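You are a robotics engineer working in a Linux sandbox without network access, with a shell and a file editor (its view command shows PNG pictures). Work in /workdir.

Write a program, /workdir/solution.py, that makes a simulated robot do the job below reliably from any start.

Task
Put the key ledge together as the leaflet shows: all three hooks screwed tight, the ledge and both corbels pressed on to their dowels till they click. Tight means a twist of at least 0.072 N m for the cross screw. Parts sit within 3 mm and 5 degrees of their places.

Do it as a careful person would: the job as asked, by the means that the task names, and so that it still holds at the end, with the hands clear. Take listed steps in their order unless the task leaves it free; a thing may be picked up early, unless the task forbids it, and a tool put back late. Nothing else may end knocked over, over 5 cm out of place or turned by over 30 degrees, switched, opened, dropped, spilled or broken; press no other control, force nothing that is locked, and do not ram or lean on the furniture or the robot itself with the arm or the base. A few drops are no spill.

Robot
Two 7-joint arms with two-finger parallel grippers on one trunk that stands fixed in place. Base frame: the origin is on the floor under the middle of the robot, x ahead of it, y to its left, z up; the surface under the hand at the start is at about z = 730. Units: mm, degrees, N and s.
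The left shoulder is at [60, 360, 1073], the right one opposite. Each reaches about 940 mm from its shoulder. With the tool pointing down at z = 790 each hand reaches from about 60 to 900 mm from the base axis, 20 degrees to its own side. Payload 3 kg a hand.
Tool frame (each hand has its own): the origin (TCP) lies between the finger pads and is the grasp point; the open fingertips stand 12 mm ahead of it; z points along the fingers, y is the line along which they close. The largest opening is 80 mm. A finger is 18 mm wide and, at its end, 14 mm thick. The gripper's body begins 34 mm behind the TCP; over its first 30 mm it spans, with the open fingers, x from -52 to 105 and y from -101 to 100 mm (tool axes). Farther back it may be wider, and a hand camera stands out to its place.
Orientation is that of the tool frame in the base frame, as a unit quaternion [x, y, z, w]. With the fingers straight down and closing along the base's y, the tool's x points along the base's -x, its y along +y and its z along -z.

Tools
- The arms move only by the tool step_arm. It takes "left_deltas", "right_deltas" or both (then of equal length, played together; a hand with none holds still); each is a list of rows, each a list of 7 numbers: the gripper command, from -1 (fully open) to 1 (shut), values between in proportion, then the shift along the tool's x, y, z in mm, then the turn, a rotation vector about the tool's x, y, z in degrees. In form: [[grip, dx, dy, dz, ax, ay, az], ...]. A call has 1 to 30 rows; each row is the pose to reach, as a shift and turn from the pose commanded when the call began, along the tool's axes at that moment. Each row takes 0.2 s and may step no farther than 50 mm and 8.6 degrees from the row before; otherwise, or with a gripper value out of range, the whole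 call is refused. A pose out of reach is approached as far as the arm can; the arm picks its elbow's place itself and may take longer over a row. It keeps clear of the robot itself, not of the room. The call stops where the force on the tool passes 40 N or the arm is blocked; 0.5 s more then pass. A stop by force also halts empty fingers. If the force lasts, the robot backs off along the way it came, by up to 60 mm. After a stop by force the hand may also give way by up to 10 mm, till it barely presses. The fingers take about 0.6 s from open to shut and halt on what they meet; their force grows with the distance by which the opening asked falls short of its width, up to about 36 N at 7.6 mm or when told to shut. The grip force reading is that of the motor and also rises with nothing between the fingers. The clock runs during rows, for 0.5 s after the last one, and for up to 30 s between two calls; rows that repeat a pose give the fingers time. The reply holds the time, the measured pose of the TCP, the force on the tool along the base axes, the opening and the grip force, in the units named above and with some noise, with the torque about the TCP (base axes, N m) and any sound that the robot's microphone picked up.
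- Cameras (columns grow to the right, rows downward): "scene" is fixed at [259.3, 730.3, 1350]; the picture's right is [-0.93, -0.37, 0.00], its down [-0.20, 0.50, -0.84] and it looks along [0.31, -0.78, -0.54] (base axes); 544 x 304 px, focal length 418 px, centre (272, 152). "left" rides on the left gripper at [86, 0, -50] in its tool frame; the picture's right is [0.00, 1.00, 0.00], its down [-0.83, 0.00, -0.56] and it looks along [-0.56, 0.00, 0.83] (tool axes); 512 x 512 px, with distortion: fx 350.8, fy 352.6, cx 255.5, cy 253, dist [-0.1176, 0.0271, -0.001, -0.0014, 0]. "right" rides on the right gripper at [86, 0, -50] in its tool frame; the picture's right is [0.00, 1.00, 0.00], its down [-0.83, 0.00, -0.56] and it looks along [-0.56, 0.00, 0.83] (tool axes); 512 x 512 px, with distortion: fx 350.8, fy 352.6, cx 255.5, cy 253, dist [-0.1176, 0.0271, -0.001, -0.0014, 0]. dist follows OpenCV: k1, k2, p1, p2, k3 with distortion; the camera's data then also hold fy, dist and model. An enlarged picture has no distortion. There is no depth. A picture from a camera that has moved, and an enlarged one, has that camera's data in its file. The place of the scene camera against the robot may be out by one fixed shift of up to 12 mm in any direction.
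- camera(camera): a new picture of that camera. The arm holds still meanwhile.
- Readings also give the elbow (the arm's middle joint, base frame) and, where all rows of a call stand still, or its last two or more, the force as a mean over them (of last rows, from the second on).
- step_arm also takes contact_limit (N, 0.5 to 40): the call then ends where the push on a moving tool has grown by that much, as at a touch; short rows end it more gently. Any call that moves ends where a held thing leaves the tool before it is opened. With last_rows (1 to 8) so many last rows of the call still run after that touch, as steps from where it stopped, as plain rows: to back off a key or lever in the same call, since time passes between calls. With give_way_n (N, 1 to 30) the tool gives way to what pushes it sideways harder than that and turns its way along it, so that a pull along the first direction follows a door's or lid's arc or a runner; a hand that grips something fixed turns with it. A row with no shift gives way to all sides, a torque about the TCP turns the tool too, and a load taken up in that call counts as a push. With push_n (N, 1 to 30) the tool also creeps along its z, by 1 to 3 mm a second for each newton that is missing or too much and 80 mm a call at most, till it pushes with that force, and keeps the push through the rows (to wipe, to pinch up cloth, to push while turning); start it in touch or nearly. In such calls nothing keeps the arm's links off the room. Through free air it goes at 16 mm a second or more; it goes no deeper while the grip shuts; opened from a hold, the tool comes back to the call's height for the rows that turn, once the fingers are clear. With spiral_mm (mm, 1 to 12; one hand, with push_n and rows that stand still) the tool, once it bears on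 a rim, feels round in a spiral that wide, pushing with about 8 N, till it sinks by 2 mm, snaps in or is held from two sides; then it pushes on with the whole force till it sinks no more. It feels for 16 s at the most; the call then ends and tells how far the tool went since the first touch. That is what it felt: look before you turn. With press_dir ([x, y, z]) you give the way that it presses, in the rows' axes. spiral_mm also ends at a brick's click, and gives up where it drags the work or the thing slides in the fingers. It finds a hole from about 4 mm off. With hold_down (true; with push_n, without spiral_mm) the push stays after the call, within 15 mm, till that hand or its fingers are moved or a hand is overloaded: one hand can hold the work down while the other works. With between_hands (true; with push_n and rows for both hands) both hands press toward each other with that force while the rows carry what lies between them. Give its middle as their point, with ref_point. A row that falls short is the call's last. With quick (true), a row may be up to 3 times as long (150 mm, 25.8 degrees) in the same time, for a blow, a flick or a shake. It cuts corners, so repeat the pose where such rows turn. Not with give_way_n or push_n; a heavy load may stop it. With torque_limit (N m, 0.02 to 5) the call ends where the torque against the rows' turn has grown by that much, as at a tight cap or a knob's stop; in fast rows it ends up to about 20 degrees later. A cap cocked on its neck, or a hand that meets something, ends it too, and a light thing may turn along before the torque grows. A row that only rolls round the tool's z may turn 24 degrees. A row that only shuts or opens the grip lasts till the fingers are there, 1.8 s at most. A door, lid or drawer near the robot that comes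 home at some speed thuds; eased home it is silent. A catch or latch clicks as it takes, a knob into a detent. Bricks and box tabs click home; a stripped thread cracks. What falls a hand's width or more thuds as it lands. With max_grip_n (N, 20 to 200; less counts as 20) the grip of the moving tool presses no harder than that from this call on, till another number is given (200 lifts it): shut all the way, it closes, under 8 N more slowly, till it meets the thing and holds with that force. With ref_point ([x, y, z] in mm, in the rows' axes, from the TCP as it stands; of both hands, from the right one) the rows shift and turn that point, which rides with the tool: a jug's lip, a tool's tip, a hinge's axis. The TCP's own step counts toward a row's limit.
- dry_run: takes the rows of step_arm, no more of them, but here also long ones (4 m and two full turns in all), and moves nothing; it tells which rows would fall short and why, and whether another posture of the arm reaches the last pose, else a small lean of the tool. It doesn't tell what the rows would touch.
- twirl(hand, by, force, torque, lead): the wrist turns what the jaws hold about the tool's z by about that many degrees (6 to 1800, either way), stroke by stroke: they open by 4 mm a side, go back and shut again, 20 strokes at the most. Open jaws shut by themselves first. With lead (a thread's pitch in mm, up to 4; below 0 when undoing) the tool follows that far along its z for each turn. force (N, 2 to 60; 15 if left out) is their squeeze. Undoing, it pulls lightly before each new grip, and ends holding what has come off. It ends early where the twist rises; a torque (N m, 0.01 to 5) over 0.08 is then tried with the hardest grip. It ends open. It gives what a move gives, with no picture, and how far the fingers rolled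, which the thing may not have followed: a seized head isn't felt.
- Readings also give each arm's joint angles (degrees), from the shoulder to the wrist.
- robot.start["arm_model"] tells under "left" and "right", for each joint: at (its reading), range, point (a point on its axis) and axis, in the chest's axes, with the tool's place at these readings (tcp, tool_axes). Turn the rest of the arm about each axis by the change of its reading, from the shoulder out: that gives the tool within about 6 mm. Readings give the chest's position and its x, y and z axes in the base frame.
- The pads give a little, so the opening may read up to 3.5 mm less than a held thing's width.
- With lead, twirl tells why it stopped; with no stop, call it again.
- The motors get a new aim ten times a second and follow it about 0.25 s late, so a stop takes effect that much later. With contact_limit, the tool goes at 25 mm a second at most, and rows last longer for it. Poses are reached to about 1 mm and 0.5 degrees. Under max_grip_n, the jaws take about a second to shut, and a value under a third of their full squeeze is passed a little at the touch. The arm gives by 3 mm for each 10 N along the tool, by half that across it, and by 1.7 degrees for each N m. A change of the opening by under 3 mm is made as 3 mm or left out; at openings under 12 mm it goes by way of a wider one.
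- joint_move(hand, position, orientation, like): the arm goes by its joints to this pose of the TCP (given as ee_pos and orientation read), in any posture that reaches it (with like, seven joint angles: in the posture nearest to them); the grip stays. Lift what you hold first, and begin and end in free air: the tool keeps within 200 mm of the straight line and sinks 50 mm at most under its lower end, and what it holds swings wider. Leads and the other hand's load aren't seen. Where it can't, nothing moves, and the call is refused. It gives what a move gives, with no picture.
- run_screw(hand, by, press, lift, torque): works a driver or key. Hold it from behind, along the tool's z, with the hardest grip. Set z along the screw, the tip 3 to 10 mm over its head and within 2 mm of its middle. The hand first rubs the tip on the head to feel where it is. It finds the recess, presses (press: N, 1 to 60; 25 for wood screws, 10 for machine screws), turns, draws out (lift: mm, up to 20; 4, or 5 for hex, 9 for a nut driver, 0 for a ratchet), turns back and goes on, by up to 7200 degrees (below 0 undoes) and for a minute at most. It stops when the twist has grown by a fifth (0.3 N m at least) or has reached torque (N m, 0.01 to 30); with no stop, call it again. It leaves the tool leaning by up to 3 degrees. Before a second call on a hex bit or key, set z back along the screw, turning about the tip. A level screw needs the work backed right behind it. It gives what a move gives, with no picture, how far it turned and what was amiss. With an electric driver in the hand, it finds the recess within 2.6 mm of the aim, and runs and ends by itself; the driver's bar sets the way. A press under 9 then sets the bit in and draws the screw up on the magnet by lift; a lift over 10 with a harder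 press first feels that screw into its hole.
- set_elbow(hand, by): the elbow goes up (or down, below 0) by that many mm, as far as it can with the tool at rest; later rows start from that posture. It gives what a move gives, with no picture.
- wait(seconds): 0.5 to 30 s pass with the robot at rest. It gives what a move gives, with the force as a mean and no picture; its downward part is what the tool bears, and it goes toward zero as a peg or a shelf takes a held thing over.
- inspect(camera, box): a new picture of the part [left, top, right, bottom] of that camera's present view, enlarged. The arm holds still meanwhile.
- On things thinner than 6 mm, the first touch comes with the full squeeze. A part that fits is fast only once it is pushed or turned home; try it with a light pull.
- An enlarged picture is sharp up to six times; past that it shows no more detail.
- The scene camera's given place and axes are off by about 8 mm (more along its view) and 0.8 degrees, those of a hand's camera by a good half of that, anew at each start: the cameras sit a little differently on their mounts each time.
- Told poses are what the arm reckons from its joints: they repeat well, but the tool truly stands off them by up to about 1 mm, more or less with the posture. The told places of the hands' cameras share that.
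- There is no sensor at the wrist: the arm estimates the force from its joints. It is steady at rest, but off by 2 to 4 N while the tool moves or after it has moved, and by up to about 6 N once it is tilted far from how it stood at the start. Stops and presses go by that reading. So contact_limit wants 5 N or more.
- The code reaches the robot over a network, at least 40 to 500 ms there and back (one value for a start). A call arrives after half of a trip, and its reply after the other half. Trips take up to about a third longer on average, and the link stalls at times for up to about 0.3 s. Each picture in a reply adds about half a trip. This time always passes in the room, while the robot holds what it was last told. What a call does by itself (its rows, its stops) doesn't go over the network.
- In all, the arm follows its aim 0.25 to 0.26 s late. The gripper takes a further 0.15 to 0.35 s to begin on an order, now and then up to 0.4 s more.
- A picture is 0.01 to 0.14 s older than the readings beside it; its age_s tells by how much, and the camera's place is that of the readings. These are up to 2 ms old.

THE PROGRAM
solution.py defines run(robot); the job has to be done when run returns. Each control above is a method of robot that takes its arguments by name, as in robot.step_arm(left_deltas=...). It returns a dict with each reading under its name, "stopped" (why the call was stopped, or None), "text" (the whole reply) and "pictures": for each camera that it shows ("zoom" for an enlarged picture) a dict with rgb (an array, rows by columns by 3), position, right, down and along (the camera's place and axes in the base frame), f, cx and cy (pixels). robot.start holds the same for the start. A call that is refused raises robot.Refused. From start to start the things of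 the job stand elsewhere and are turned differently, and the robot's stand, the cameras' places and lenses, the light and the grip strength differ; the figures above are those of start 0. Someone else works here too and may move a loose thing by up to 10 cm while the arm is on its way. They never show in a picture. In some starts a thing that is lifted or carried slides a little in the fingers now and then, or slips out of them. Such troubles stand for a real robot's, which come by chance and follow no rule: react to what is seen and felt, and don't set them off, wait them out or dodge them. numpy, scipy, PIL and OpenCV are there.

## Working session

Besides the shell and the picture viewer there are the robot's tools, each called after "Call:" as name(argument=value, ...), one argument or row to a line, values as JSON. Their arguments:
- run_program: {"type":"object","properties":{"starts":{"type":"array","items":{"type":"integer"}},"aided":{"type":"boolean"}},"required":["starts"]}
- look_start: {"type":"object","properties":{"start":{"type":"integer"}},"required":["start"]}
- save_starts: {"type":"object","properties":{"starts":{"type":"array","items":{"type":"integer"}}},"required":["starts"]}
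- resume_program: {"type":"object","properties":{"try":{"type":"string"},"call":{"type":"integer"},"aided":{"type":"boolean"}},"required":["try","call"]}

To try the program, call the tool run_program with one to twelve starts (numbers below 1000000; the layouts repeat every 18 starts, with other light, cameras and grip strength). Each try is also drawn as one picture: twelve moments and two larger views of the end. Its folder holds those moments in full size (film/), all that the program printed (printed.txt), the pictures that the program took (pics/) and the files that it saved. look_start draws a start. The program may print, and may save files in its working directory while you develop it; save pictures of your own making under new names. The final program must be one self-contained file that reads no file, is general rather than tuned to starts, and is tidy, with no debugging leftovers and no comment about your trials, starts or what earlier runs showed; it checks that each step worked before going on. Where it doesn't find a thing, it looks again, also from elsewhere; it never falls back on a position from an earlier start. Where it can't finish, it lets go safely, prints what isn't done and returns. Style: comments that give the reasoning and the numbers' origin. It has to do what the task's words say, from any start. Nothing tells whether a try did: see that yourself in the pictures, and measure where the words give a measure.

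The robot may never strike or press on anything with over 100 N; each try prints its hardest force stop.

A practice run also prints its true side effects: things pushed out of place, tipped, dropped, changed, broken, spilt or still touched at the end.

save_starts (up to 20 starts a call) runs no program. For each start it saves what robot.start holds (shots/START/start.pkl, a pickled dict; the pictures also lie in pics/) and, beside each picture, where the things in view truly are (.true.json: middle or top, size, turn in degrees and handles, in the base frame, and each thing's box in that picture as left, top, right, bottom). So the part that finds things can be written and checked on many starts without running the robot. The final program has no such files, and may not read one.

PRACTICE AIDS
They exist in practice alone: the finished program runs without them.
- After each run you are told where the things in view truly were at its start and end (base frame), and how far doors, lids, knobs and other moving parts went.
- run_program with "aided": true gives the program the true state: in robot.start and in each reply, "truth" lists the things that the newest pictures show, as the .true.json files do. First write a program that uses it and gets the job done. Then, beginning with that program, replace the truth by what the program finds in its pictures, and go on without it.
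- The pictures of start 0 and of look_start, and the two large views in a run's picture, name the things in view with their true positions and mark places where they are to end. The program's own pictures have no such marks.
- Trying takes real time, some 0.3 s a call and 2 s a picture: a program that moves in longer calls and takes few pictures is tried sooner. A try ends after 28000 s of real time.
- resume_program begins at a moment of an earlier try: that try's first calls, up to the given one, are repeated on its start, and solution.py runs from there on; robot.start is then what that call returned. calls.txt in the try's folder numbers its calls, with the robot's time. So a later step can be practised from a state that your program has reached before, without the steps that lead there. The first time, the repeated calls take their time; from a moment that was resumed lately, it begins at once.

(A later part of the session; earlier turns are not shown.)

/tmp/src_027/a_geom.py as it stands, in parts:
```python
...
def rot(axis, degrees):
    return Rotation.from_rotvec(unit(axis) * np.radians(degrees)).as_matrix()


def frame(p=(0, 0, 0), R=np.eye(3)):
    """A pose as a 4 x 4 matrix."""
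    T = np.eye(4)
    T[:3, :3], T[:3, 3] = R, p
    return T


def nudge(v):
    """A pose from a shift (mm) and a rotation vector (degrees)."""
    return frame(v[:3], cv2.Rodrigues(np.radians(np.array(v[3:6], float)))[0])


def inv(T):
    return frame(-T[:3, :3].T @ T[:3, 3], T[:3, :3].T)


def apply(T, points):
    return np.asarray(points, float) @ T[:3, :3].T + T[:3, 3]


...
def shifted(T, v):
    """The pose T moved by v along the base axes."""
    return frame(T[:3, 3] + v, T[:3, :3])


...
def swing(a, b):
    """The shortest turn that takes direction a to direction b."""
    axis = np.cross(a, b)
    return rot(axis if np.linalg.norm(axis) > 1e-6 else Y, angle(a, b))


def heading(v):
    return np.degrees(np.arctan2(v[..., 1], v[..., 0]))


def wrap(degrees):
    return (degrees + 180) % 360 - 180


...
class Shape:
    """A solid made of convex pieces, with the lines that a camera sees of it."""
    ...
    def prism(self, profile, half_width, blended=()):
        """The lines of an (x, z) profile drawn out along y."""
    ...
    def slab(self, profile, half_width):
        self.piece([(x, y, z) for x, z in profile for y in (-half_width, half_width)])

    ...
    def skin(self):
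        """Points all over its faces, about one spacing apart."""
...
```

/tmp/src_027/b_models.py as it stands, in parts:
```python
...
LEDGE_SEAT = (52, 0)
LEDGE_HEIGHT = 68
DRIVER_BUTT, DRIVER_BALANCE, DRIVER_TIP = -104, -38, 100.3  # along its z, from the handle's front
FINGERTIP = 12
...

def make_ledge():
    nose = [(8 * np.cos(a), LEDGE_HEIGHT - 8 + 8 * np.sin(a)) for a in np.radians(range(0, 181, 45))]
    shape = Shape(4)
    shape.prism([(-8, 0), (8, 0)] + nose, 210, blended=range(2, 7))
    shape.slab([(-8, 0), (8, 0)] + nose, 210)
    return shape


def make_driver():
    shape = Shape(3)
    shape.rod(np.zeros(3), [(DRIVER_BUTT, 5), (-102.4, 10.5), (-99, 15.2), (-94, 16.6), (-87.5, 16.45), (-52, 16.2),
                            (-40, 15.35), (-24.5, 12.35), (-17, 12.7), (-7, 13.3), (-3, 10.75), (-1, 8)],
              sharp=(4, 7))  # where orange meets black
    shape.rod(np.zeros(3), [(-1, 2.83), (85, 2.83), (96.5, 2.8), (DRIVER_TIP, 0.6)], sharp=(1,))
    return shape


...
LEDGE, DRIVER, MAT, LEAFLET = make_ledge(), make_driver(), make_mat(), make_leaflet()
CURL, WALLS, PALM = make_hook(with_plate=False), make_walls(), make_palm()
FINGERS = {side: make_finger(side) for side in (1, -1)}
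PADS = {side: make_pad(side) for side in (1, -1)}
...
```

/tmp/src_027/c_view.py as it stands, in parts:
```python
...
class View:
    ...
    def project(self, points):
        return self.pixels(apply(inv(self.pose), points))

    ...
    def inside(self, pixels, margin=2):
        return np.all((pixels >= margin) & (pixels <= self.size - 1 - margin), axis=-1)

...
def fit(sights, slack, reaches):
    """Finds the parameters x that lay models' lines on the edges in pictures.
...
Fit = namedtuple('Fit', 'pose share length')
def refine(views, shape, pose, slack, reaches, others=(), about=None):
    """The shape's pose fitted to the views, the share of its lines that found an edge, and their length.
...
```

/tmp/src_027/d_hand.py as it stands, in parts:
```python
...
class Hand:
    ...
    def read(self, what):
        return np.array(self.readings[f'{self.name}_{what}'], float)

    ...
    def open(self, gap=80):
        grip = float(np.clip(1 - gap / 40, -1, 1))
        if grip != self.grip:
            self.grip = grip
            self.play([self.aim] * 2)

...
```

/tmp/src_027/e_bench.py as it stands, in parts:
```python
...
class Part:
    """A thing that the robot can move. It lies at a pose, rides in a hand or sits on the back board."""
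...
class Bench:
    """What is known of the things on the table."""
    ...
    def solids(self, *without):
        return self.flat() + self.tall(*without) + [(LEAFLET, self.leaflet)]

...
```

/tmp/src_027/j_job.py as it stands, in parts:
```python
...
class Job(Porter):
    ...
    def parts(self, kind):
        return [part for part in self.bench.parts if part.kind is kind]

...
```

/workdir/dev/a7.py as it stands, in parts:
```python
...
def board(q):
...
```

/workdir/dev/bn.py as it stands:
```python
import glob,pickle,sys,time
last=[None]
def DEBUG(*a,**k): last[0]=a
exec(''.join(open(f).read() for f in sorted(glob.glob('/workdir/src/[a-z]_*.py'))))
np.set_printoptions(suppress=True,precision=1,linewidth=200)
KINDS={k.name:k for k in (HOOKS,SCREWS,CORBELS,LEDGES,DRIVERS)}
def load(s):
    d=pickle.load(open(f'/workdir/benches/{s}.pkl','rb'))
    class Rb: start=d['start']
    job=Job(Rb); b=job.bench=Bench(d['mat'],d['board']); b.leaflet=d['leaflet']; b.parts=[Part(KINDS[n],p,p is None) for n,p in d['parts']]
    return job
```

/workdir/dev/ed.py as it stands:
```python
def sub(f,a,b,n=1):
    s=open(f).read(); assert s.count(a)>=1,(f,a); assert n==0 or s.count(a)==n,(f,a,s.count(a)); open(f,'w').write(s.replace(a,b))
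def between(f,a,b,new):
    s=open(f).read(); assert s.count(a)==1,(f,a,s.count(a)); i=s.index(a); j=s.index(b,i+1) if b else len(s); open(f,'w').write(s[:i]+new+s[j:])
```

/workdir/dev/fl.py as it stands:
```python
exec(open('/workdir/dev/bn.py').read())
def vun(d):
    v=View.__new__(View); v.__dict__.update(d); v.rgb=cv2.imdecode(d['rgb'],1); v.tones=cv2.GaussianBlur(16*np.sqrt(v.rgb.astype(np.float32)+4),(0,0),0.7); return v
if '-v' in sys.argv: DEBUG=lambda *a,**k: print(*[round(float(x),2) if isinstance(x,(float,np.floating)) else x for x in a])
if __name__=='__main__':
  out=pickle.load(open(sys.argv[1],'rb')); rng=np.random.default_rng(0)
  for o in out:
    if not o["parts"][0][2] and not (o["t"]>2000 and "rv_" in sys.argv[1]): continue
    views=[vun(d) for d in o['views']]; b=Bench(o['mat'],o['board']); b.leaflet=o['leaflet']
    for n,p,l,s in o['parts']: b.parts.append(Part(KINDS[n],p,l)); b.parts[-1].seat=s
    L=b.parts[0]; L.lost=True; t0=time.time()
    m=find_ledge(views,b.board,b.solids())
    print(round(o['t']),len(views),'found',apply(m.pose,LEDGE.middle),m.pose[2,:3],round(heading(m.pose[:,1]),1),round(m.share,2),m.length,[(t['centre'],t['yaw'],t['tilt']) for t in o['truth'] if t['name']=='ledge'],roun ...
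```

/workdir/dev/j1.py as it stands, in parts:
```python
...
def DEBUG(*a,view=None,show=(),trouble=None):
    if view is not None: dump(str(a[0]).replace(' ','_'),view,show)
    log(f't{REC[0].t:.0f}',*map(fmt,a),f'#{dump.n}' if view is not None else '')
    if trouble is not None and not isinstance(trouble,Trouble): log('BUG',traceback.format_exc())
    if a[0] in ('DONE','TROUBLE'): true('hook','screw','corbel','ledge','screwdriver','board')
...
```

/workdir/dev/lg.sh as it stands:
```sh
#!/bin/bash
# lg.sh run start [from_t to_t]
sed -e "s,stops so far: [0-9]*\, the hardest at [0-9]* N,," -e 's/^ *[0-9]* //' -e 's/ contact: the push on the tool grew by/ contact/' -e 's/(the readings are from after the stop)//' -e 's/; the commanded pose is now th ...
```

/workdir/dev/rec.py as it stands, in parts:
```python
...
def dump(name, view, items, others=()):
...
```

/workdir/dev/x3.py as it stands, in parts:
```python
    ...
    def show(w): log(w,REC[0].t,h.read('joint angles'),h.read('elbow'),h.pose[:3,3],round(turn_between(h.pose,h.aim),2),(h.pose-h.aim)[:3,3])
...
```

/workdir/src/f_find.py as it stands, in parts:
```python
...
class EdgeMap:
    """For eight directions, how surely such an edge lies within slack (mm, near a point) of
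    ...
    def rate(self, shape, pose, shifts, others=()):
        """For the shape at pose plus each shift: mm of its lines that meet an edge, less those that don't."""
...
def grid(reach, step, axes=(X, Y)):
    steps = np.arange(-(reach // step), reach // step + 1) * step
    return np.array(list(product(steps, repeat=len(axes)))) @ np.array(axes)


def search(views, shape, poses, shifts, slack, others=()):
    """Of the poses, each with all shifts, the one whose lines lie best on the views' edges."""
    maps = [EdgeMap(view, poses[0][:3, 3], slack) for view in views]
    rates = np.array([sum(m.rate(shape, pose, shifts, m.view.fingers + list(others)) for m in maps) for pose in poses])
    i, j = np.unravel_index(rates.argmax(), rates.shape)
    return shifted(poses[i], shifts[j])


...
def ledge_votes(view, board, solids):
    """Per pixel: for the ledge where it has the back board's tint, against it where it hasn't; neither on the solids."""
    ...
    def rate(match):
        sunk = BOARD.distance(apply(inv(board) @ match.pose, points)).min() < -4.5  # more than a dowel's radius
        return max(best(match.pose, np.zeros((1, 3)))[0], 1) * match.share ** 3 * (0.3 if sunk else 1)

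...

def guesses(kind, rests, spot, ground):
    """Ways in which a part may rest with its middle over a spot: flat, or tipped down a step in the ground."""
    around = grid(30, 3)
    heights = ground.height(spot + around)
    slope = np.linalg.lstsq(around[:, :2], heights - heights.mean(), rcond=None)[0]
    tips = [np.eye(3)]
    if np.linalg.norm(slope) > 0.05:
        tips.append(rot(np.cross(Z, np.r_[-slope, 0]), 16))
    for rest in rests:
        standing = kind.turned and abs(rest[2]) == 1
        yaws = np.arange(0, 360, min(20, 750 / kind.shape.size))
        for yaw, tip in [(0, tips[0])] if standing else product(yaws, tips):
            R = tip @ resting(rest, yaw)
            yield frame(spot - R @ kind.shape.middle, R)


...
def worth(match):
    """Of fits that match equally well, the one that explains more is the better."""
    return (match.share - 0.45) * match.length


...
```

View /tmp/m.png

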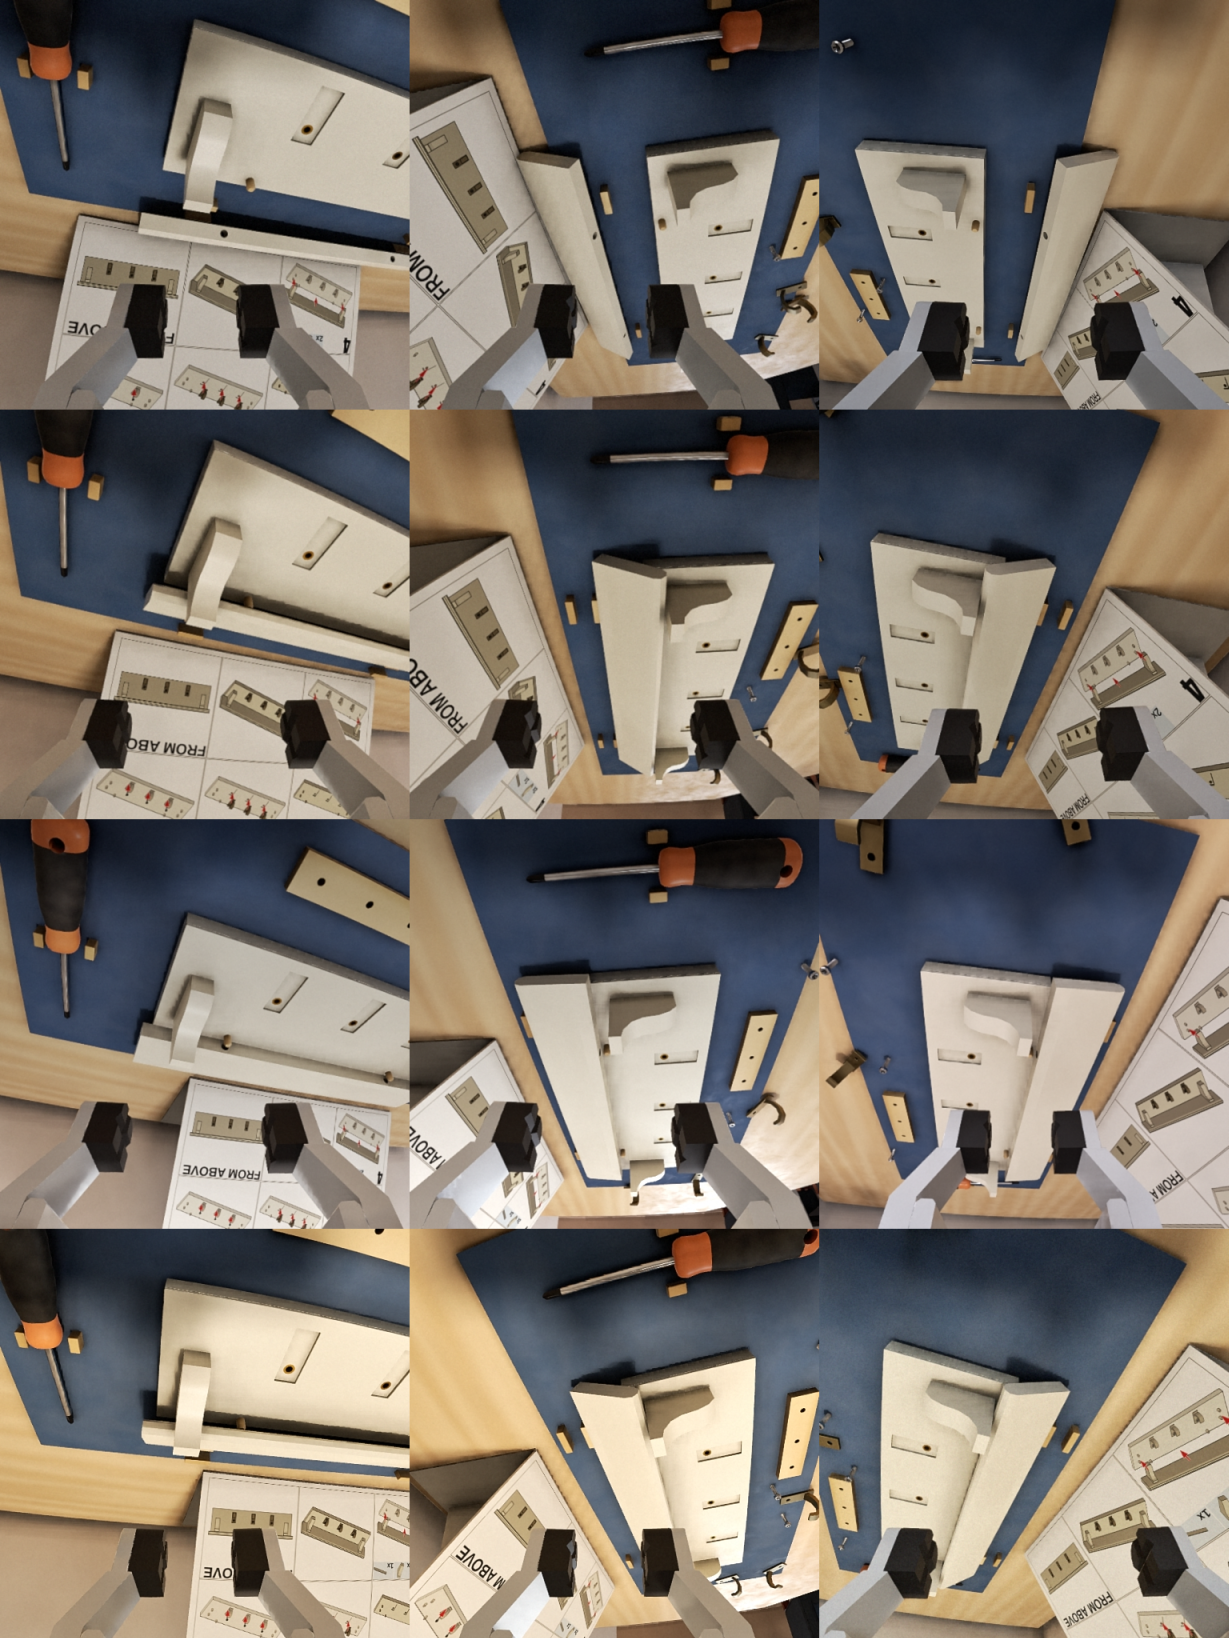

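```bash
cd /workdir; cat > /tmp/c1.py <<'E'
exec(open('/workdir/dev/fl.py').read().split("if '-v'")[0])
cases=[]
for s,ks in ((0,(0,1,2)),(1,(0,1,2)),(2,(0,1,2)),(3,(0,1)),(5,(0,1)),(9,(0,1,2))):
    out=[o for o in pickle.load(open(f'runs/027_start{s}/seeks.pkl','rb')) if o['parts'][0][2]]
    cases+=[dict(out[k],s=s) for k in ks]
out=pickle.load(open('benches/rv_026_25.pkl','rb'))
print([(round(o['t']),len(o['views']),o['parts'][0][2],[(t['centre'],t['tilt']) for t in o['truth'] if t['name']=='ledge']) for o in out])
cases+=[dict(o,s=25) for o in out if o['parts'][0][2] or o['t']>2000][:2]
pickle.dump(cases,open('benches/ledges.pkl','wb')); print(len(cases))
E
timeout 100 python3 /tmp/c1.py; W=220 dev/lg.sh 026 25 | grep -n -i -A6 "ledge" | head -50
```

```text
[(80, 14, False, [([765.0, -133.0, 772.0], 0)]), (221, 3, np.False_, [([765.0, -133.0, 772.0], 0)]), (269, 3, np.False_, [([765.0, -133.0, 772.0], 0)]), (314, 3, np.False_, [([765.0, -133.0, 772.0], 0)]), (548, 3, np.False_, [([765.0, -133.0, 772.0], 0)]), (752, 3, np.False_, [([765.0, -133.0, 772.0], 0)]), (1845, 3, np.False_, [([765.0, -133.0, 772.0], 0)]), (2056, 3, True, [([712.0, -133.0, 772.0], 0)]), (2090, 3, True, [([712.0, -133.0, 772.0], 0)]), (2166, 3, np.False_, [([713.0, -133.0, 772.0], 0)]), (2251, 3, np.False_, [([712.0, -133.0, 772.0], 0)]), (2332, 3, np.False_, [([713.0, -133.0, 772.0], 0)]), (2407, 3, np.False_, [([713.0, -133.0, 772.0], 0)]), (2498, 3, np.False_, [([713.0, -133.0, 772.0], 0)])]
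18
23: TRUE hook(515,109,758)y163t0 hook(559,175,758)y-124t0 hook(684,238,750)y47t0 screw(520,-123,749)y89t0 ledge(765,-133,772)y-90t0 screw(490,-145,749)y60t0 corbel(785,143,765)y79t0 corbel(755,205,765)y128t0 screw(476,-285,
24-t121 leg left True 9.68 10.68 [-18.65 0. 25.97]
25-t135 sight hook [0.62 -0.42 0.93] [-0.73 0.56 -0.73] 1.00 #1
26-t143 gripped left 13.70 14 [0.17 0.03 0.35] lean 10.00 [0.4 -0.6 1.4]
27-t150 board [0. 0.39 0.16] 0.08 0.98 592.00 
28-t150 load hook [-0.8 -0.04 0.62] [0.19 -0.27 0.01] 0.99 13.70 #2
29-t153 board [0.11 0.08 0.05] 0.16 0.98 964.00 
--
37: TRUE hook(515,109,758)y163t0 hook(559,175,758)y-124t0 hook(621,-37,774)y-90t0 screw(520,-123,749)y89t0 ledge(765,-133,772)y-90t0 screw(490,-145,749)y60t0 corbel(785,143,765)y79t0 corbel(755,205,765)y128t0 screw(476,-285
38-t171 leg right True 0.18 11.70 [-19. 0. 32.]
39-t183 sight hook [-0.79 0.68 -0.96] [0.13 0.53 -0.09] 0.99 #5
40-t191 gripped right 13.70 14 [0.18 -0.06 -0.21] lean 0.00 [0. -0.2 0.9]
41- [94 step_arm t=195.1] stopped in row 9 (right hand): the held thing left the tool
42-t195 TROUBLE the right hand has lost its load 
43: TRUE hook(515,109,758)y163t0 hook(552,69,758)y-111t0 hook(621,-37,774)y-90t0 screw(520,-123,749)y89t0 ledge(765,-133,772)y-90t0 screw(490,-145,749)y60t0 corbel(785,143,765)y79t0 corbel(755,205,765)y128t0 screw(476,-285,
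44-t202 elbow right [6] [-13. 23.8 47.8 120.8 -31.5 46.8 -78.8]
45- [99 set_elbow t=203.1] right hand out of reach, approached as far as the arm can: row 1
46-t203 now [-5.7 21. 39.9 121.2 -26.3 45.1 -82.3]
47-t221 board [0.27 0.53 0.04] 0.09 0.95 4268.00 
48:t221 review ledge [764.83 -132.92 738.41] 0.95 1964.00 
49-t221 review screwdriver [640.79 -423.36 749.85] 0.82 639.00 
50-t221 review hook [514.47 109.37 738.48] 0.85 1192.00 
51-t221 review screw [475.71 -285.18 732.26] 0.60 109.20 
52-t221 review screw [519.88 -122.91 739.9] 0.70 313.20 
53-t221 review screw [489.76 -145.03 740.23] 0.74 224.40 
54-t221 review corbel [784.84 142.75 738.14] 0.92 645.00 
--
63: TRUE hook(515,109,758)y163t0 hook(559,-238,762)y-77t92 hook(621,-37,774)y-90t0 screw(520,-123,749)y89t0 ledge(765,-133,772)y-90t0 screw(490,-145,749)y60t0 corbel(785,143,765)y79t0 corbel(755,205,765)y128t0 screw(476,-28
64-t269 board [0.1 -0.45 0.38] -0.07 0.90 4952.00 
65:t269 review ledge [764.83 -132.92 738.41] 0.97 1992.00 
66-t269 review screwdriver [640.79 -423.36 749.85] 0.65 972.00 
67-t269 review hook [514.47 109.37 738.48] 0.82 310.00 
68-t269 review screw [475.71 -285.18 732.26] 0.73 292.80 
69-t269 review screw [519.88 -122.91 739.9] 0.77 292.80 
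70-t269 review screw [489.76 -145.03 740.23] 0.77 289.20 
71-t269 review corbel [784.84 142.75 738.14] 0.83 527.50 
--
80: TRUE hook(541,55,758)y-174t0 hook(559,-238,762)y-77t92 hook(621,-37,774)y-90t0 screw(520,-123,749)y89t0 ledge(765,-133,772)y-90t0 screw(490,-145,749)y60t0 corbel(785,143,765)y79t0 corbel(755,205,765)y128t0 screw(476,-28
81-t300 elbow left [5] [-23.8 -27.3 33.7 157.1 19.8 46.2 -1.9]
82- [141 set_elbow t=300.9] left hand out of reach, approached as far as the arm can: row 1
83-t301 now [-16. -25.4 25.5 157.4 14.3 45. 2.2]
84-t302 elbow left [2] [-13.1 -19.5 35.1 153.3 14.7 41.7 17.5]
85- [143 set_elbow t=303.7] left hand out of reach, approached as far as the arm can: row 1
86-t304 now [4. -16.8 17.1 153.6 5.4 40.7 24.3]
--
88:t314 review ledge [764.83 -132.92 738.41] 0.97 1764.00 
89-t314 review screwdriver [640.79 -423.36 749.85] 0.82 657.00 
90-t314 review hook [578.96 -233.76 762.64] 0.79 794.00 
91-t314 review screw [475.71 -285.18 732.26] 0.66 110.40 
92-t314 review screw [519.88 -122.91 739.9] 0.65 321.60 
```

```bash
cd /workdir; cat > /tmp/l1.py <<'E'
exec(open('/workdir/dev/fl.py').read().split("if '-v'")[0])
def make_ledge(stub=210):
    nose = [(8 * np.cos(a), LEDGE_HEIGHT - 8 + 8 * np.sin(a)) for a in np.radians(range(0, 181, 45))]
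    shape = Shape(4 if stub>100 else 2)
    shape.prism([(-8, 0), (8, 0)] + nose, 210, blended=range(2, 7))
    shape.slab([(-8, 0), (8, 0)] + nose, 210)
    keep=np.abs(shape.points[:,1])>210-stub
    shape.points,shape.tangents,shape.normals=shape.points[keep],shape.tangents[keep],shape.normals[keep]
    return shape
ENDS=make_ledge(25)
def find_ledge(views, board, solids, last):
    votes = [ledge_votes(view, board, solids[1:]) for view in views]
    points = LEDGE.skin[::len(LEDGE.skin) // 120]
    def best(pose, shifts):
        spots = apply(pose, points) + shifts[:, None]
        rates = sum(cv2.remap(vote, view.project(spots).astype(np.float32), None, cv2.INTER_NEAREST).sum(axis=1)
                    for view, vote in zip(views, votes))
        return rates.max(), shifted(pose, shifts[rates.argmax()])
    def fitted(shape, pose, reaches):
        return refine(views, shape, pose, [4, 3, 3, 1, 6, 1], reaches, solids, pose @ frame(LEDGE.middle))
    rolled=lambda middle,yaw,roll: frame(middle, rot(Z,yaw)@rot(Y,roll))@frame(-LEDGE.middle)
    middle=np.r_[apply(last,LEDGE.middle)[:2],board[2,3]+30]
    t0=time.time()
    across=np.vstack([grid(120,4,[X])+h*Z for h in (-25,-15,-5,5,15,25)])
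    _,pose=max((best(rolled(middle,yaw,roll),across) for yaw in range(-24,25,2) for roll in (0,-45,45,90)),key=lambda p:p[0])
    t1=time.time()
    print('   coarse',apply(pose,LEDGE.middle),pose[2,:3],heading(pose[:,1]))
    # along
    yaw=heading(pose[:,1])-90; middle=apply(pose,LEDGE.middle)
    maps=[EdgeMap(v,middle,4,solids[1:2]) for v in views]
    def edge_best(maps,poses,shifts):
        out=[]
        for p in poses:
            r=sum(m.rate(ENDS,p,shifts,m.view.fingers+solids) for m in maps); out.append((r.max(),shifted(p,shifts[r.argmax()])))
        return sorted(out,key=lambda p:-p[0])
    shifts=np.vstack([grid(16,4,[X,Z])+k*pose[:3,1] for k in range(-40,41,4)])
    out=edge_best(maps,[rolled(middle,yaw,roll) for roll in range(-135,136,15)],shifts)
    t2=time.time()
    flip=frame(LEDGE.middle,rot(Y,180))@frame(-LEDGE.middle)
    ms=[fitted(ENDS,p@f,(4,3,2,1.5,1,1)) for r,p in out[:3] for f in (frame(),flip)]
    for m in ms: print('      ',apply(m.pose,LEDGE.middle),m.pose[2,:3],round(m.share,2),m.length,round(worth(m)))
    print('   times',round(t1-t0,1),round(t2-t1,1),round(time.time()-t2,1))
    return max(ms,key=worth)
cases=pickle.load(open('benches/ledges.pkl','rb'))
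for o in cases[int(sys.argv[1])::2]:
    if len(o['views'])>6: continue
    views=[vun(d) for d in o['views']]; b=Bench(o['mat'],o['board']); b.leaflet=o['leaflet']
    for n,p,l,s in o['parts']: b.parts.append(Part(KINDS[n],p,l)); b.parts[-1].seat=s
    L=b.parts[0]; L.lost=True; t0=time.time()
    m=find_ledge(views,b.board,b.solids(),L.pose)
    print(o['s'],round(o['t']),len(views),'found',apply(m.pose,LEDGE.middle),round(np.degrees(np.arctan2(m.pose[0,2],m.pose[2,2]))),round(heading(m.pose[:,1]),1),round(m.share,2),m.length,[(t['centre'],t['yaw'],t['tilt']) for t in o['truth'] if t['name']=='ledge'],round(time.time()-t0,1),flush=True)
E
(OMP_NUM_THREADS=1 timeout 200 python3 /tmp/l1.py 0 > /tmp/o0.txt 2>&1 & OMP_NUM_THREADS=1 timeout 200 python3 /tmp/l1.py 1 > /tmp/o1.txt 2>&1; wait); cat /tmp/o0.txt /tmp/o1.txt | cut -c1-200
```

```text
   coarse [800.9 -33.5 743.9] [0.7 0.  0.7] 90.0
       [800.1 -36.5 751.7] [-0.9 -0.  -0.5] 0.85 1554.0 619
       [797.3 -36.4 752.9] [ 0.9 -0.   0.5] 0.67 1364.0 304
       [795.8 -36.4 753.7] [ 0.9 -0.   0.5] 0.75 1372.0 413
       [800.  -36.5 751.8] [-0.9 -0.  -0.5] 0.85 1554.0 619
       [799.6 -36.6 744.2] [-1.   0.  -0.2] 0.45 1536.0 -7
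       [799.3 -36.5 744.9] [ 1.  -0.   0.3] 0.36 1294.0 -120
   times 1.5 1.5 1.5
0 386 6 found [800.1 -36.5 751.7] 118 89.2 0.85 1554.0 [([800.0, -36.0, 751.0], -91.0, 118)] 4.8
   coarse [795.1 -35.9 744. ] [0.7 0.  0.7] 88.0
       [795.8 -36.2 754. ] [-0.9 -0.  -0.5] 0.71 1508.0 385
       [795.  -36.1 754.4] [ 0.9 -0.   0.5] 0.71 1232.0 326
       [798.6 -36.2 752.6] [ 0.9 -0.   0.5] 0.72 1308.0 351
       [799.4 -36.3 752.4] [-0.9 -0.  -0.5] 0.89 1438.0 631
       [797.7 -36.2 749.6] [0.8 0.  0.6] 0.49 1296.0 53
       [800.7 -36.1 748. ] [-0.8  0.  -0.7] 0.41 1392.0 -62
   times 1.4 1.7 0.9
0 519 6 found [799.4 -36.3 752.4] 118 89.1 0.89 1438.0 [([800.0, -36.0, 751.0], -91.0, 118)] 4.0
   coarse [729.   17.  773.4] [0. 0. 1.] 90.0
       [729.6  16.8 772.6] [0. 0. 1.] 0.92 1232.0 582
       [729.7  16.8 771.2] [ 0.  0. -1.] 0.73 1424.0 393
       [733.3  16.9 773.3] [0.2 0.  1. ] 0.58 1250.0 162
       [733.4  16.9 771.9] [-0.2  0.  -1. ] 0.47 1384.0 23
       [723.8  16.8 773.1] [-0.2  0.   1. ] 0.54 1172.0 103
       [724.6  16.7 771.9] [ 0.2  0.  -1. ] 0.41 1400.0 -52
   times 1.6 1.7 1.7
2 339 6 found [729.6  16.8 772.6] 0 90.1 0.92 1232.0 [([730.0, 17.0, 772.0], -90.0, 0)] 5.1
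   coarse [748.2  17.  743. ] [0.7 0.  0.7] 90.0
       [738.1  17.  762.3] [-1.   0.  -0.1] 0.94 1364.0 670
       [735.9  17.  762.3] [1.  0.  0.1] 0.77 1178.0 382
       [736.2  16.9 762.1] [1.  0.  0.1] 0.81 1180.0 427
       [738.1  17.  762.3] [-1.   0.  -0.1] 0.95 1364.0 686
       [735.3  17.  762.3] [1.  0.  0.1] 0.81 1172.0 425
       [738.1  17.  762.3] [-1.   0.  -0.1] 0.95 1364.0 676
   times 1.5 1.1 1.5
2 462 6 found [738.1  17.  762.3] 95 89.9 0.95 1364.0 [([738.0, 17.0, 762.0], -90.0, 96)] 4.1
   coarse [795.2  67.6 743.7] [0.7 0.  0.7] 88.0
       [795.5  67.5 760.3] [ 0.9  0.  -0.3] 0.53 1222.0 100
       [795.1  67.5 759.9] [-0.9  0.   0.3] 0.59 1274.0 185
       [793.8  67.5 759. ] [ 0.9  0.  -0.4] 0.49 1222.0 52
       [794.8  67.4 758.9] [-0.9  0.   0.4] 0.45 1196.0 4
       [796.7  67.4 760.6] [-0.9  0.   0.4] 0.6 1254.0 192
       [795.4  67.4 760.1] [ 0.9  0.  -0.3] 0.49 1218.0 46
   times 1.3 0.9 0.8
3 339 6 found [796.7  67.4 760.6] 68 88.8 0.6 1254.0 [([791.0, 68.0, 758.0], -90.0, 69)] 3.0
   coarse [735.7 -82.4 773.6] [0. 0. 1.] 90.0
       [736.1 -82.7 772.6] [-0.  0.  1.] 0.88 1226.0 532
       [736.1 -82.7 771.7] [ 0.  0. -1.] 0.62 1428.0 239
       [739.  -82.9 773.4] [0.2 0.  1. ] 0.47 1252.0 23
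       [739.5 -83.1 770.5] [-0.2 -0.  -1. ] 0.41 1440.0 -58
       [724.7 -80.9 756.8] [-0.7 -0.  -0.7] 0.3 1142.0 -174
       [724.6 -81.4 756.5] [ 0.7 -0.   0.7] 0.31 896.0 -123
   times 1.1 1.1 1.1
5 452 6 found [736.1 -82.7 772.6] 0 90.5 0.88 1226.0 [([736.0, -83.0, 772.0], -89.0, 0)] 3.3
   coarse [828.8 -82.6 753.3] [0.7 0.  0.7] 90.0
       [816.4 -82.4 766.5] [0.8 0.  0.5] 0.95 1132.0 567
       [818.  -82.5 765.2] [-0.9  0.  -0.5] 0.65 1230.0 246
       [818.  -82.5 765.2] [-0.9  0.  -0.5] 0.65 1230.0 246
       [816.4 -82.4 766.5] [0.8 0.  0.5] 0.95 1132.0 567
       [816.8 -83.  759.7] [-1.  -0.  -0.3] 0.48 1168.0 40
       [814.8 -83.1 761.5] [ 0.9 -0.   0.4] 0.37 1052.0 -89
   times 1.8 1.5 1.2
9 377 6 found [816.4 -82.4 766.5] -57 90.1 0.95 1132.0 [([816.0, -83.0, 766.0], -90.0, 57)] 4.5
   coarse [ 713.5 -134.4  763.4] [0. 0. 1.] 90.0
       [ 712.5 -134.   772.8] [0. 0. 1.] 0.95 230.0 114
       [ 711.1 -131.3  771.4] [ 0. -0. -1.] 0.6 278.0 43
       [ 716.1 -133.5  773.4] [ 0.2 -0.   1. ] 0.91 254.0 116
       [ 717.  -136.5  774.8] [-0.2 -0.  -1. ] 0.58 358.0 47
       [704.6 -93.9 747.1] [0.4 0.  0.9] 0.33 280.0 -34
       [706.  -93.7 746.2] [-0.5  0.  -0.9] 0.23 360.0 -80
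   times 0.6 0.4 0.4
25 2056 3 found [ 716.1 -133.5  773.4] -10 89.9 0.91 254.0 [([712.0, -133.0, 772.0], -90.0, 0)] 1.4
   coarse [771.6  67.4 764. ] [0.7 0.  0.7] 90.0
       [766.9  67.1 766.3] [0.8 0.  0.5] 0.84 1126.0 443
       [769.7  67.  764.8] [-0.9 -0.  -0.5] 0.63 1256.0 221
       [769.7  67.  764.8] [-0.9 -0.  -0.5] 0.63 1256.0 221
       [766.9  67.1 766.3] [0.8 0.  0.5] 0.84 1126.0 443
       [767.5  67.9 759.5] [-1.  -0.  -0.3] 0.49 1174.0 46
       [765.7  68.1 759.6] [1.  0.  0.3] 0.38 1042.0 -75
   times 1.7 2.0 1.1
1 548 6 found [766.9  67.1 766.3] -57 90.1 0.84 1126.0 [([766.0, 67.0, 766.0], -90.0, 57)] 5.1
   coarse [777.6  68.2 753.4] [0.7 0.  0.7] 90.0
       [769.9  67.3 764.4] [-0.9  0.  -0.5] 0.64 1370.0 260
       [766.8  67.3 766.1] [0.8 0.  0.5] 0.89 1216.0 537
       [766.8  67.3 766.1] [0.8 0.  0.5] 0.87 1216.0 515
       [768.   67.1 765.6] [-0.9  0.  -0.5] 0.56 1344.0 145
       [767.8  68.  758.9] [-1.  -0.  -0.3] 0.48 1246.0 39
       [768.3  68.4 757.4] [0.9 0.  0.3] 0.32 1140.0 -145
   times 1.9 2.0 1.1
1 686 6 found [766.8  67.3 766.1] -57 90.1 0.89 1216.0 [([766.0, 67.0, 766.0], -90.0, 57)] 5.1
   coarse [745.8  17.9 753.1] [0.7 0.  0.7] 92.0
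       [731.5  16.9 762.6] [-1.   0.  -0.1] 0.66 1506.0 314
       [735.4  16.9 762.3] [1.  0.  0.1] 0.62 1326.0 225
       [740.6  17.  761.6] [1.  0.  0.1] 0.65 1332.0 273
       [743.4  17.1 761.5] [-1.   0.  -0.1] 0.66 1488.0 316
       [729.4  16.9 762.6] [1.  0.  0.1] 0.61 1314.0 211
       [730.3  16.9 762.6] [-1.   0.  -0.1] 0.61 1456.0 235
   times 1.8 1.0 1.0
2 412 6 found [743.4  17.1 761.5] 96 91.5 0.66 1488.0 [([738.0, 17.0, 762.0], -90.0, 96)] 4.0
   coarse [803.4  66.4 743.7] [0.7 0.  0.7] 88.0
       [793.   67.7 758.6] [ 0.9  0.  -0.3] 0.62 1224.0 209
       [795.3  67.5 759.8] [-0.9  0.   0.4] 0.62 1286.0 219
       [787.   67.6 756.4] [ 0.9  0.  -0.4] 0.53 1148.0 95
       [787.   67.6 756.2] [-0.9  0.   0.4] 0.59 1112.0 154
       [795.4  67.4 759.7] [-0.9  0.   0.4] 0.63 1288.0 228
       [793.3  67.6 758.6] [ 0.9  0.  -0.4] 0.58 1286.0 173
   times 1.7 1.2 1.3
3 283 6 found [795.4  67.4 759.7] 68 89.1 0.63 1288.0 [([791.0, 68.0, 758.0], -90.0, 69)] 4.3
   coarse [721.8 -82.6 753.7] [0. 0. 1.] 90.0
       [719.7 -82.8 772.7] [-0.  0.  1.] 0.87 1100.0 457
       [719.9 -82.8 771.4] [ 0.  0. -1.] 0.66 1294.0 266
       [715.1 -82.8 773.1] [-0.2  0.   1. ] 0.48 1036.0 28
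       [715.5 -82.7 769.9] [ 0.2  0.  -1. ] 0.49 1222.0 52
       [722.6 -83.2 772.6] [ 0.2 -0.   1. ] 0.52 1090.0 78
       [723.7 -83.2 770.2] [-0.2  0.  -1. ] 0.48 1284.0 38
   times 1.6 1.8 1.6
5 376 6 found [719.7 -82.8 772.7] 0 90.1 0.87 1100.0 [([719.0, -83.0, 772.0], -90.0, 0)] 5.1
   coarse [831.4 -83.2 753.3] [0.7 0.  0.7] 90.0
       [818.4 -82.4 765.4] [-0.9  0.  -0.5] 0.69 1200.0 286
       [816.6 -82.4 766.6] [0.8 0.  0.5] 0.96 1070.0 540
       [816.6 -82.4 766.6] [0.8 0.  0.5] 0.96 1070.0 540
       [818.4 -82.4 765.4] [-0.9  0.  -0.5] 0.69 1200.0 286
       [817.3 -83.3 759.2] [-1.   0.  -0.3] 0.49 1128.0 48
       [818.2 -83.3 757.9] [ 1.  -0.   0.3] 0.27 1008.0 -184
   times 1.5 1.0 1.0
9 321 6 found [816.6 -82.4 766.6] -57 90.1 0.96 1070.0 [([816.0, -83.0, 766.0], -90.0, 57)] 3.5
   coarse [818.7 -83.4 763.2] [0.7 0.  0.7] 90.0
       [816.5 -82.3 766.4] [0.8 0.  0.5] 0.96 1166.0 595
       [816.8 -82.4 765.9] [-0.9  0.  -0.5] 0.63 1258.0 226
       [818.9 -82.5 764.7] [-0.9 -0.  -0.5] 0.66 1260.0 267
       [816.6 -82.3 766.4] [0.8 0.  0.5] 0.96 1166.0 599
       [817.3 -83.  759.2] [-1.  -0.  -0.3] 0.48 1190.0 36
       [818.  -83.1 758.9] [ 1.  -0.   0.3] 0.26 1088.0 -206
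   times 1.5 1.8 0.8
9 427 6 found [816.6 -82.3 766.4] -57 90.1 0.96 1166.0 [([816.0, -83.0, 766.0], -90.0, 57)] 4.1
   coarse [ 665.9 -146.5  793.1] [0.7 0.  0.7] 76.0
       [ 656.8 -155.7  789.2] [-1.   0.  -0.3] 0.38 238.0 -17
       [ 654.9 -154.   788.9] [1.  0.  0.3] 0.42 222.0 -6
       [ 673.6 -166.   785.4] [0.9 0.  0.5] 0.35 334.0 -34
       [ 672.8 -166.9  786.2] [-0.9  0.  -0.5] 0.37 364.0 -30
       [ 652.1 -157.9  785. ] [-0.9  0.  -0.5] 0.43 244.0 -4
       [ 652.1 -157.9  784.3] [0.9 0.  0.5] 0.45 238.0 1
   times 0.6 0.4 0.3
25 2090 3 found [ 652.1 -157.9  784.3] -60 75.9 0.45 238.0 [([712.0, -133.0, 772.0], -90.0, 0)] 1.2
```

```bash
cd /workdir; cat > /tmp/e1.py <<'E'
exec(open('dev/ed.py').read())
between('src/b_models.py','def make_ledge():','def make_driver():','''def make_ledge(spacing=4, shows=lambda y: y < np.inf):
    """The ledge, with its lines at those places along it that are to show."""
    nose = [(8 * np.cos(a), LEDGE_HEIGHT - 8 + 8 * np.sin(a)) for a in np.radians(range(0, 181, 45))]
    shape = Shape(spacing)
    shape.prism([(-8, 0), (8, 0)] + nose, LEDGE_END, blended=range(2, 7))
    shape.slab([(-8, 0), (8, 0)] + nose, LEDGE_END)
    keep = shows(shape.points[:, 1])
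    shape.points, shape.tangents, shape.normals = shape.points[keep], shape.tangents[keep], shape.normals[keep]
    return shape


''')
sub('src/b_models.py','LEDGE_HEIGHT = 68\n','LEDGE_HEIGHT, LEDGE_END = 68, 210\n')
sub('src/b_models.py','FINGERS = {side:','LEDGE_ENDS = {side: make_ledge(2, lambda y: side * y > LEDGE_END - 25) for side in (1, -1)}\nFINGERS = {side:')
between('src/f_find.py','def find_ledge(','def guesses(','''def ledge_at(middle, yaw, roll):
    """The ledge's pose; a roll above 0 tips its nose away from the robot."""
    return frame(middle, rot(Z, yaw) @ rot(Y, roll)) @ frame(-LEDGE.middle)


def find_ledge(views, board, solids, last):
    """The ledge near its last pose, standing, leaning or lying. Its long edges are easily mistaken for the many
    that run beside them, so it is first placed by what it hides of the mat and the table, and then by its ends."""
    votes = [ledge_votes(view, board, solids[1:]) for view in views]
    points = LEDGE.skin[::len(LEDGE.skin) // 120]

    def best(pose, shifts):
        spots = apply(pose, points) + shifts[:, None]
        rates = sum(cv2.remap(vote, view.project(spots).astype(np.float32), None, cv2.INTER_NEAREST).sum(axis=1)
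                    for view, vote in zip(views, votes))
        return rates.max(), shifted(pose, shifts[rates.argmax()])

    def by_ends(roll):
        pose = ledge_at(middle, yaw, roll)
        rates = np.array([sum(m.rate(end, pose, shifts, m.view.fingers + solids) for m in maps[side]).reshape(len(along), -1)
                          for side, end in LEDGE_ENDS.items()])
        n = rates.max(axis=2).sum(axis=0).argmax()
        left, right = across[rates[:, n].argmax(axis=1)]
        turn = swing(pose[:3, 1], 2 * LEDGE_END * pose[:3, 1] + left - right)
        return rates[:, n].max(axis=1).sum(), frame(middle + along[n] + (left + right) / 2, turn) @ shifted(pose, -middle)

    def fitted(pose):
        sights = [(view, end, lambda x, camera=view.pose: (pose @ centre @ nudge(x) @ inv(centre), camera), view.fingers + solids)
                  for view in views for end in LEDGE_ENDS.values()]
        x, tally = fit(sights, [4, 3, 3, 1, 6, 1], (4, 3, 2, 1.5, 1, 1))
        found, lines = tally.sum(axis=0)
        return Fit(pose @ centre @ nudge(x) @ inv(centre), found / max(lines, 12), 2 * lines)

    centre, level = frame(LEDGE.middle), board[2, 3] + 30
    middle, yaw = np.r_[apply(last, LEDGE.middle)[:2], level], wrap(2 * heading(last[:, 1]) - 180) / 2
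    shifts = np.vstack([grid(120, 4, [X]) + height * Z for height in range(-25, 26, 10)])
    _, pose = max((best(ledge_at(middle, yaw + turn, roll), shifts) for turn in range(-24, 25, 2) for roll in (0, -45, 45, 90)),
                  key=lambda pair: pair[0])
    _, pose = best(pose, grid(110, 4, [pose[:3, 1]]))
    DEBUG('  coarse', apply(pose, LEDGE.middle), pose[2, :3], heading(pose[:, 1]))
    middle, yaw = np.r_[apply(pose, LEDGE.middle)[:2], level], heading(pose[:, 1]) - 90
    along, across = grid(20, 4, [pose[:3, 1]]), grid(28, 3.5, [np.cross(pose[:3, 1], Z), Z])
    shifts = (along[:, None] + across).reshape(-1, 3)
    maps = {side: [EdgeMap(view, end, 4, solids[1:2]) for view in views if view.inside(view.project(end))]
            for side in LEDGE_ENDS for end in [middle + side * LEDGE_END * pose[:3, 1]]}
    if not all(maps.values()):
        return Fit(pose, 0, 0)
    rated = sorted(map(by_ends, range(-135, 136, 15)), key=lambda pair: -pair[0])
    # Its round nose and its square foot differ too little for the search.
    return max((fitted(pose @ centre @ frame(R=rot(Y, flip)) @ inv(centre)) for _, pose in rated[:4] for flip in (0, 180)), key=worth)


''')
E
python3 /tmp/e1.py; cat > dev/fl2.py <<'E'
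exec(open('/workdir/dev/fl.py').read().split("if __name__")[0])
cases=pickle.load(open('benches/ledges.pkl','rb'))
for o in cases[int(sys.argv[1])::2]:
    views=[vun(d) for d in o['views']]; b=Bench(o['mat'],o['board']); b.leaflet=o['leaflet']
    for n,p,l,s in o['parts']: b.parts.append(Part(KINDS[n],p,l)); b.parts[-1].seat=s
    L=b.parts[0]; L.lost=True; t0=time.time()
    m=find_ledge(views,b.board,b.solids(),shifted(L.pose,(20,33,0)))
    print(o['s'],round(o['t']),len(views),'found',apply(m.pose,LEDGE.middle),round(np.degrees(np.arctan2(m.pose[0,2],m.pose[2,2]))),round(heading(m.pose[:,1]),1),round(m.share,2),m.length,[(t['centre'],t['yaw'],t['tilt']) for t in o['truth'] if t['name']=='ledge'],round(time.time()-t0,1),flush=True)
E
(OMP_NUM_THREADS=1 timeout 200 python3 dev/fl2.py 0 -v > /tmp/o0.txt 2>&1 & OMP_NUM_THREADS=1 timeout 200 python3 dev/fl2.py 1 -v > /tmp/o1.txt 2>&1; wait); cat /tmp/o0.txt /tmp/o1.txt | cut -c1-200
```

```text
  coarse [792.6 -40.5 753.9] [0.7 0.  0.7] 89.51
0 386 6 found [797.4 -38.9 753.8] 118 89.2 0.46 1534.0 [([800.0, -36.0, 751.0], -91.0, 118)] 5.8
  coarse [794.5 -38.8 744. ] [0.7 0.  0.7] 89.14
0 519 6 found [794.3 -36.  754.9] -61 89.6 0.71 1230.0 [([800.0, -36.0, 751.0], -91.0, 118)] 4.2
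  coarse [795.8  64.4 743.2] [0.7 0.  0.7] 90.26
1 623 14 found [779.1  68.4 764.3] 122 90.9 0.52 2248.0 [([766.0, 67.0, 766.0], -90.0, 57)] 9.1
  coarse [729.   14.  773.4] [0. 0. 1.] 90.01
2 339 6 found [729.6  16.8 772.6] 0 90.1 0.92 1232.0 [([730.0, 17.0, 772.0], -90.0, 0)] 3.3
  coarse [745.3  18.  743. ] [0.7 0.  0.7] 91.96
2 462 6 found [738.1  17.  762.3] 95 89.9 0.95 1364.0 [([738.0, 17.0, 762.0], -90.0, 96)] 3.3
  coarse [815.5  60.6 743.7] [0. 0. 1.] 90.37
3 339 6 found [796.   66.6 750.8] 70 89.1 0.52 1170.0 [([791.0, 68.0, 758.0], -90.0, 69)] 3.3
  coarse [736.  -89.4 773.6] [0. 0. 1.] 90.32
5 452 6 found [736.2 -82.9 769.4] 0 90.5 0.78 1080.0 [([736.0, -83.0, 772.0], -89.0, 0)] 3.3
  coarse [828.8 -85.6 753.3] [0.7 0.  0.7] 90.02
9 377 6 found [817.7 -82.5 765.4] -57 89.7 0.86 1132.0 [([816.0, -83.0, 766.0], -90.0, 57)] 3.3
  coarse [ 713.5 -117.4  763.4] [0. 0. 1.] 89.84
25 2056 3 found [ 716.1 -132.6  773.6] -11 89.9 0.75 260.0 [([712.0, -133.0, 772.0], -90.0, 0)] 1.4
  coarse [913.9  98.1 793.1] [0.7 0.  0.7] 71.51
0 464 14 found [934.9 113.9 774.4] -71 73.6 0.62 942.0 [([800.0, -36.0, 751.0], -91.0, 118)] 11.9
  coarse [771.8  60.4 764. ] [0.7 0.  0.7] 90.26
1 548 6 found [766.9  67.  766.4] -57 90.1 0.87 1126.0 [([766.0, 67.0, 766.0], -90.0, 57)] 4.3
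  coarse [777.7  61.2 753.4] [0.7 0.  0.7] 90.16
1 686 6 found [770.6  67.1 764.1] 122 90.1 0.64 1370.0 [([766.0, 67.0, 766.0], -90.0, 57)] 3.4
  coarse [744.6  14.9 753.1] [0.7 0.  0.7] 88.16
2 412 6 found [738.   17.  762.1] 95 89.9 0.91 1494.0 [([738.0, 17.0, 762.0], -90.0, 96)] 3.7
  coarse [806.2  67.4 743.7] [0.7 0.  0.7] 87.92
3 283 6 found [795.4  67.5 759.7] 68 89.1 0.64 1284.0 [([791.0, 68.0, 758.0], -90.0, 69)] 3.6
  coarse [708.8 -73.5 793.7] [0.7 0.  0.7] 87.6
5 376 6 found [719.5 -80.7 773.3] 0 90.1 0.51 1108.0 [([719.0, -83.0, 772.0], -90.0, 0)] 3.2
  coarse [831.4 -86.2 753.3] [0.7 0.  0.7] 89.9
9 321 6 found [821.5 -82.4 763.6] 123 90.0 0.73 1242.0 [([816.0, -83.0, 766.0], -90.0, 57)] 3.1
  coarse [828.  -86.3 753.2] [0.7 0.  0.7] 92.08
9 427 6 found [819.1 -82.4 764.6] -57 90.8 0.81 1172.0 [([816.0, -83.0, 766.0], -90.0, 57)] 3.3
  coarse [ 685.9 -113.5  793.1] [0.7 0.  0.7] 80.01
25 2090 3 found [ 691.8 -113.7  762.1] 118 79.7 0.55 308.0 [([712.0, -133.0, 772.0], -90.0, 0)] 2.1
```

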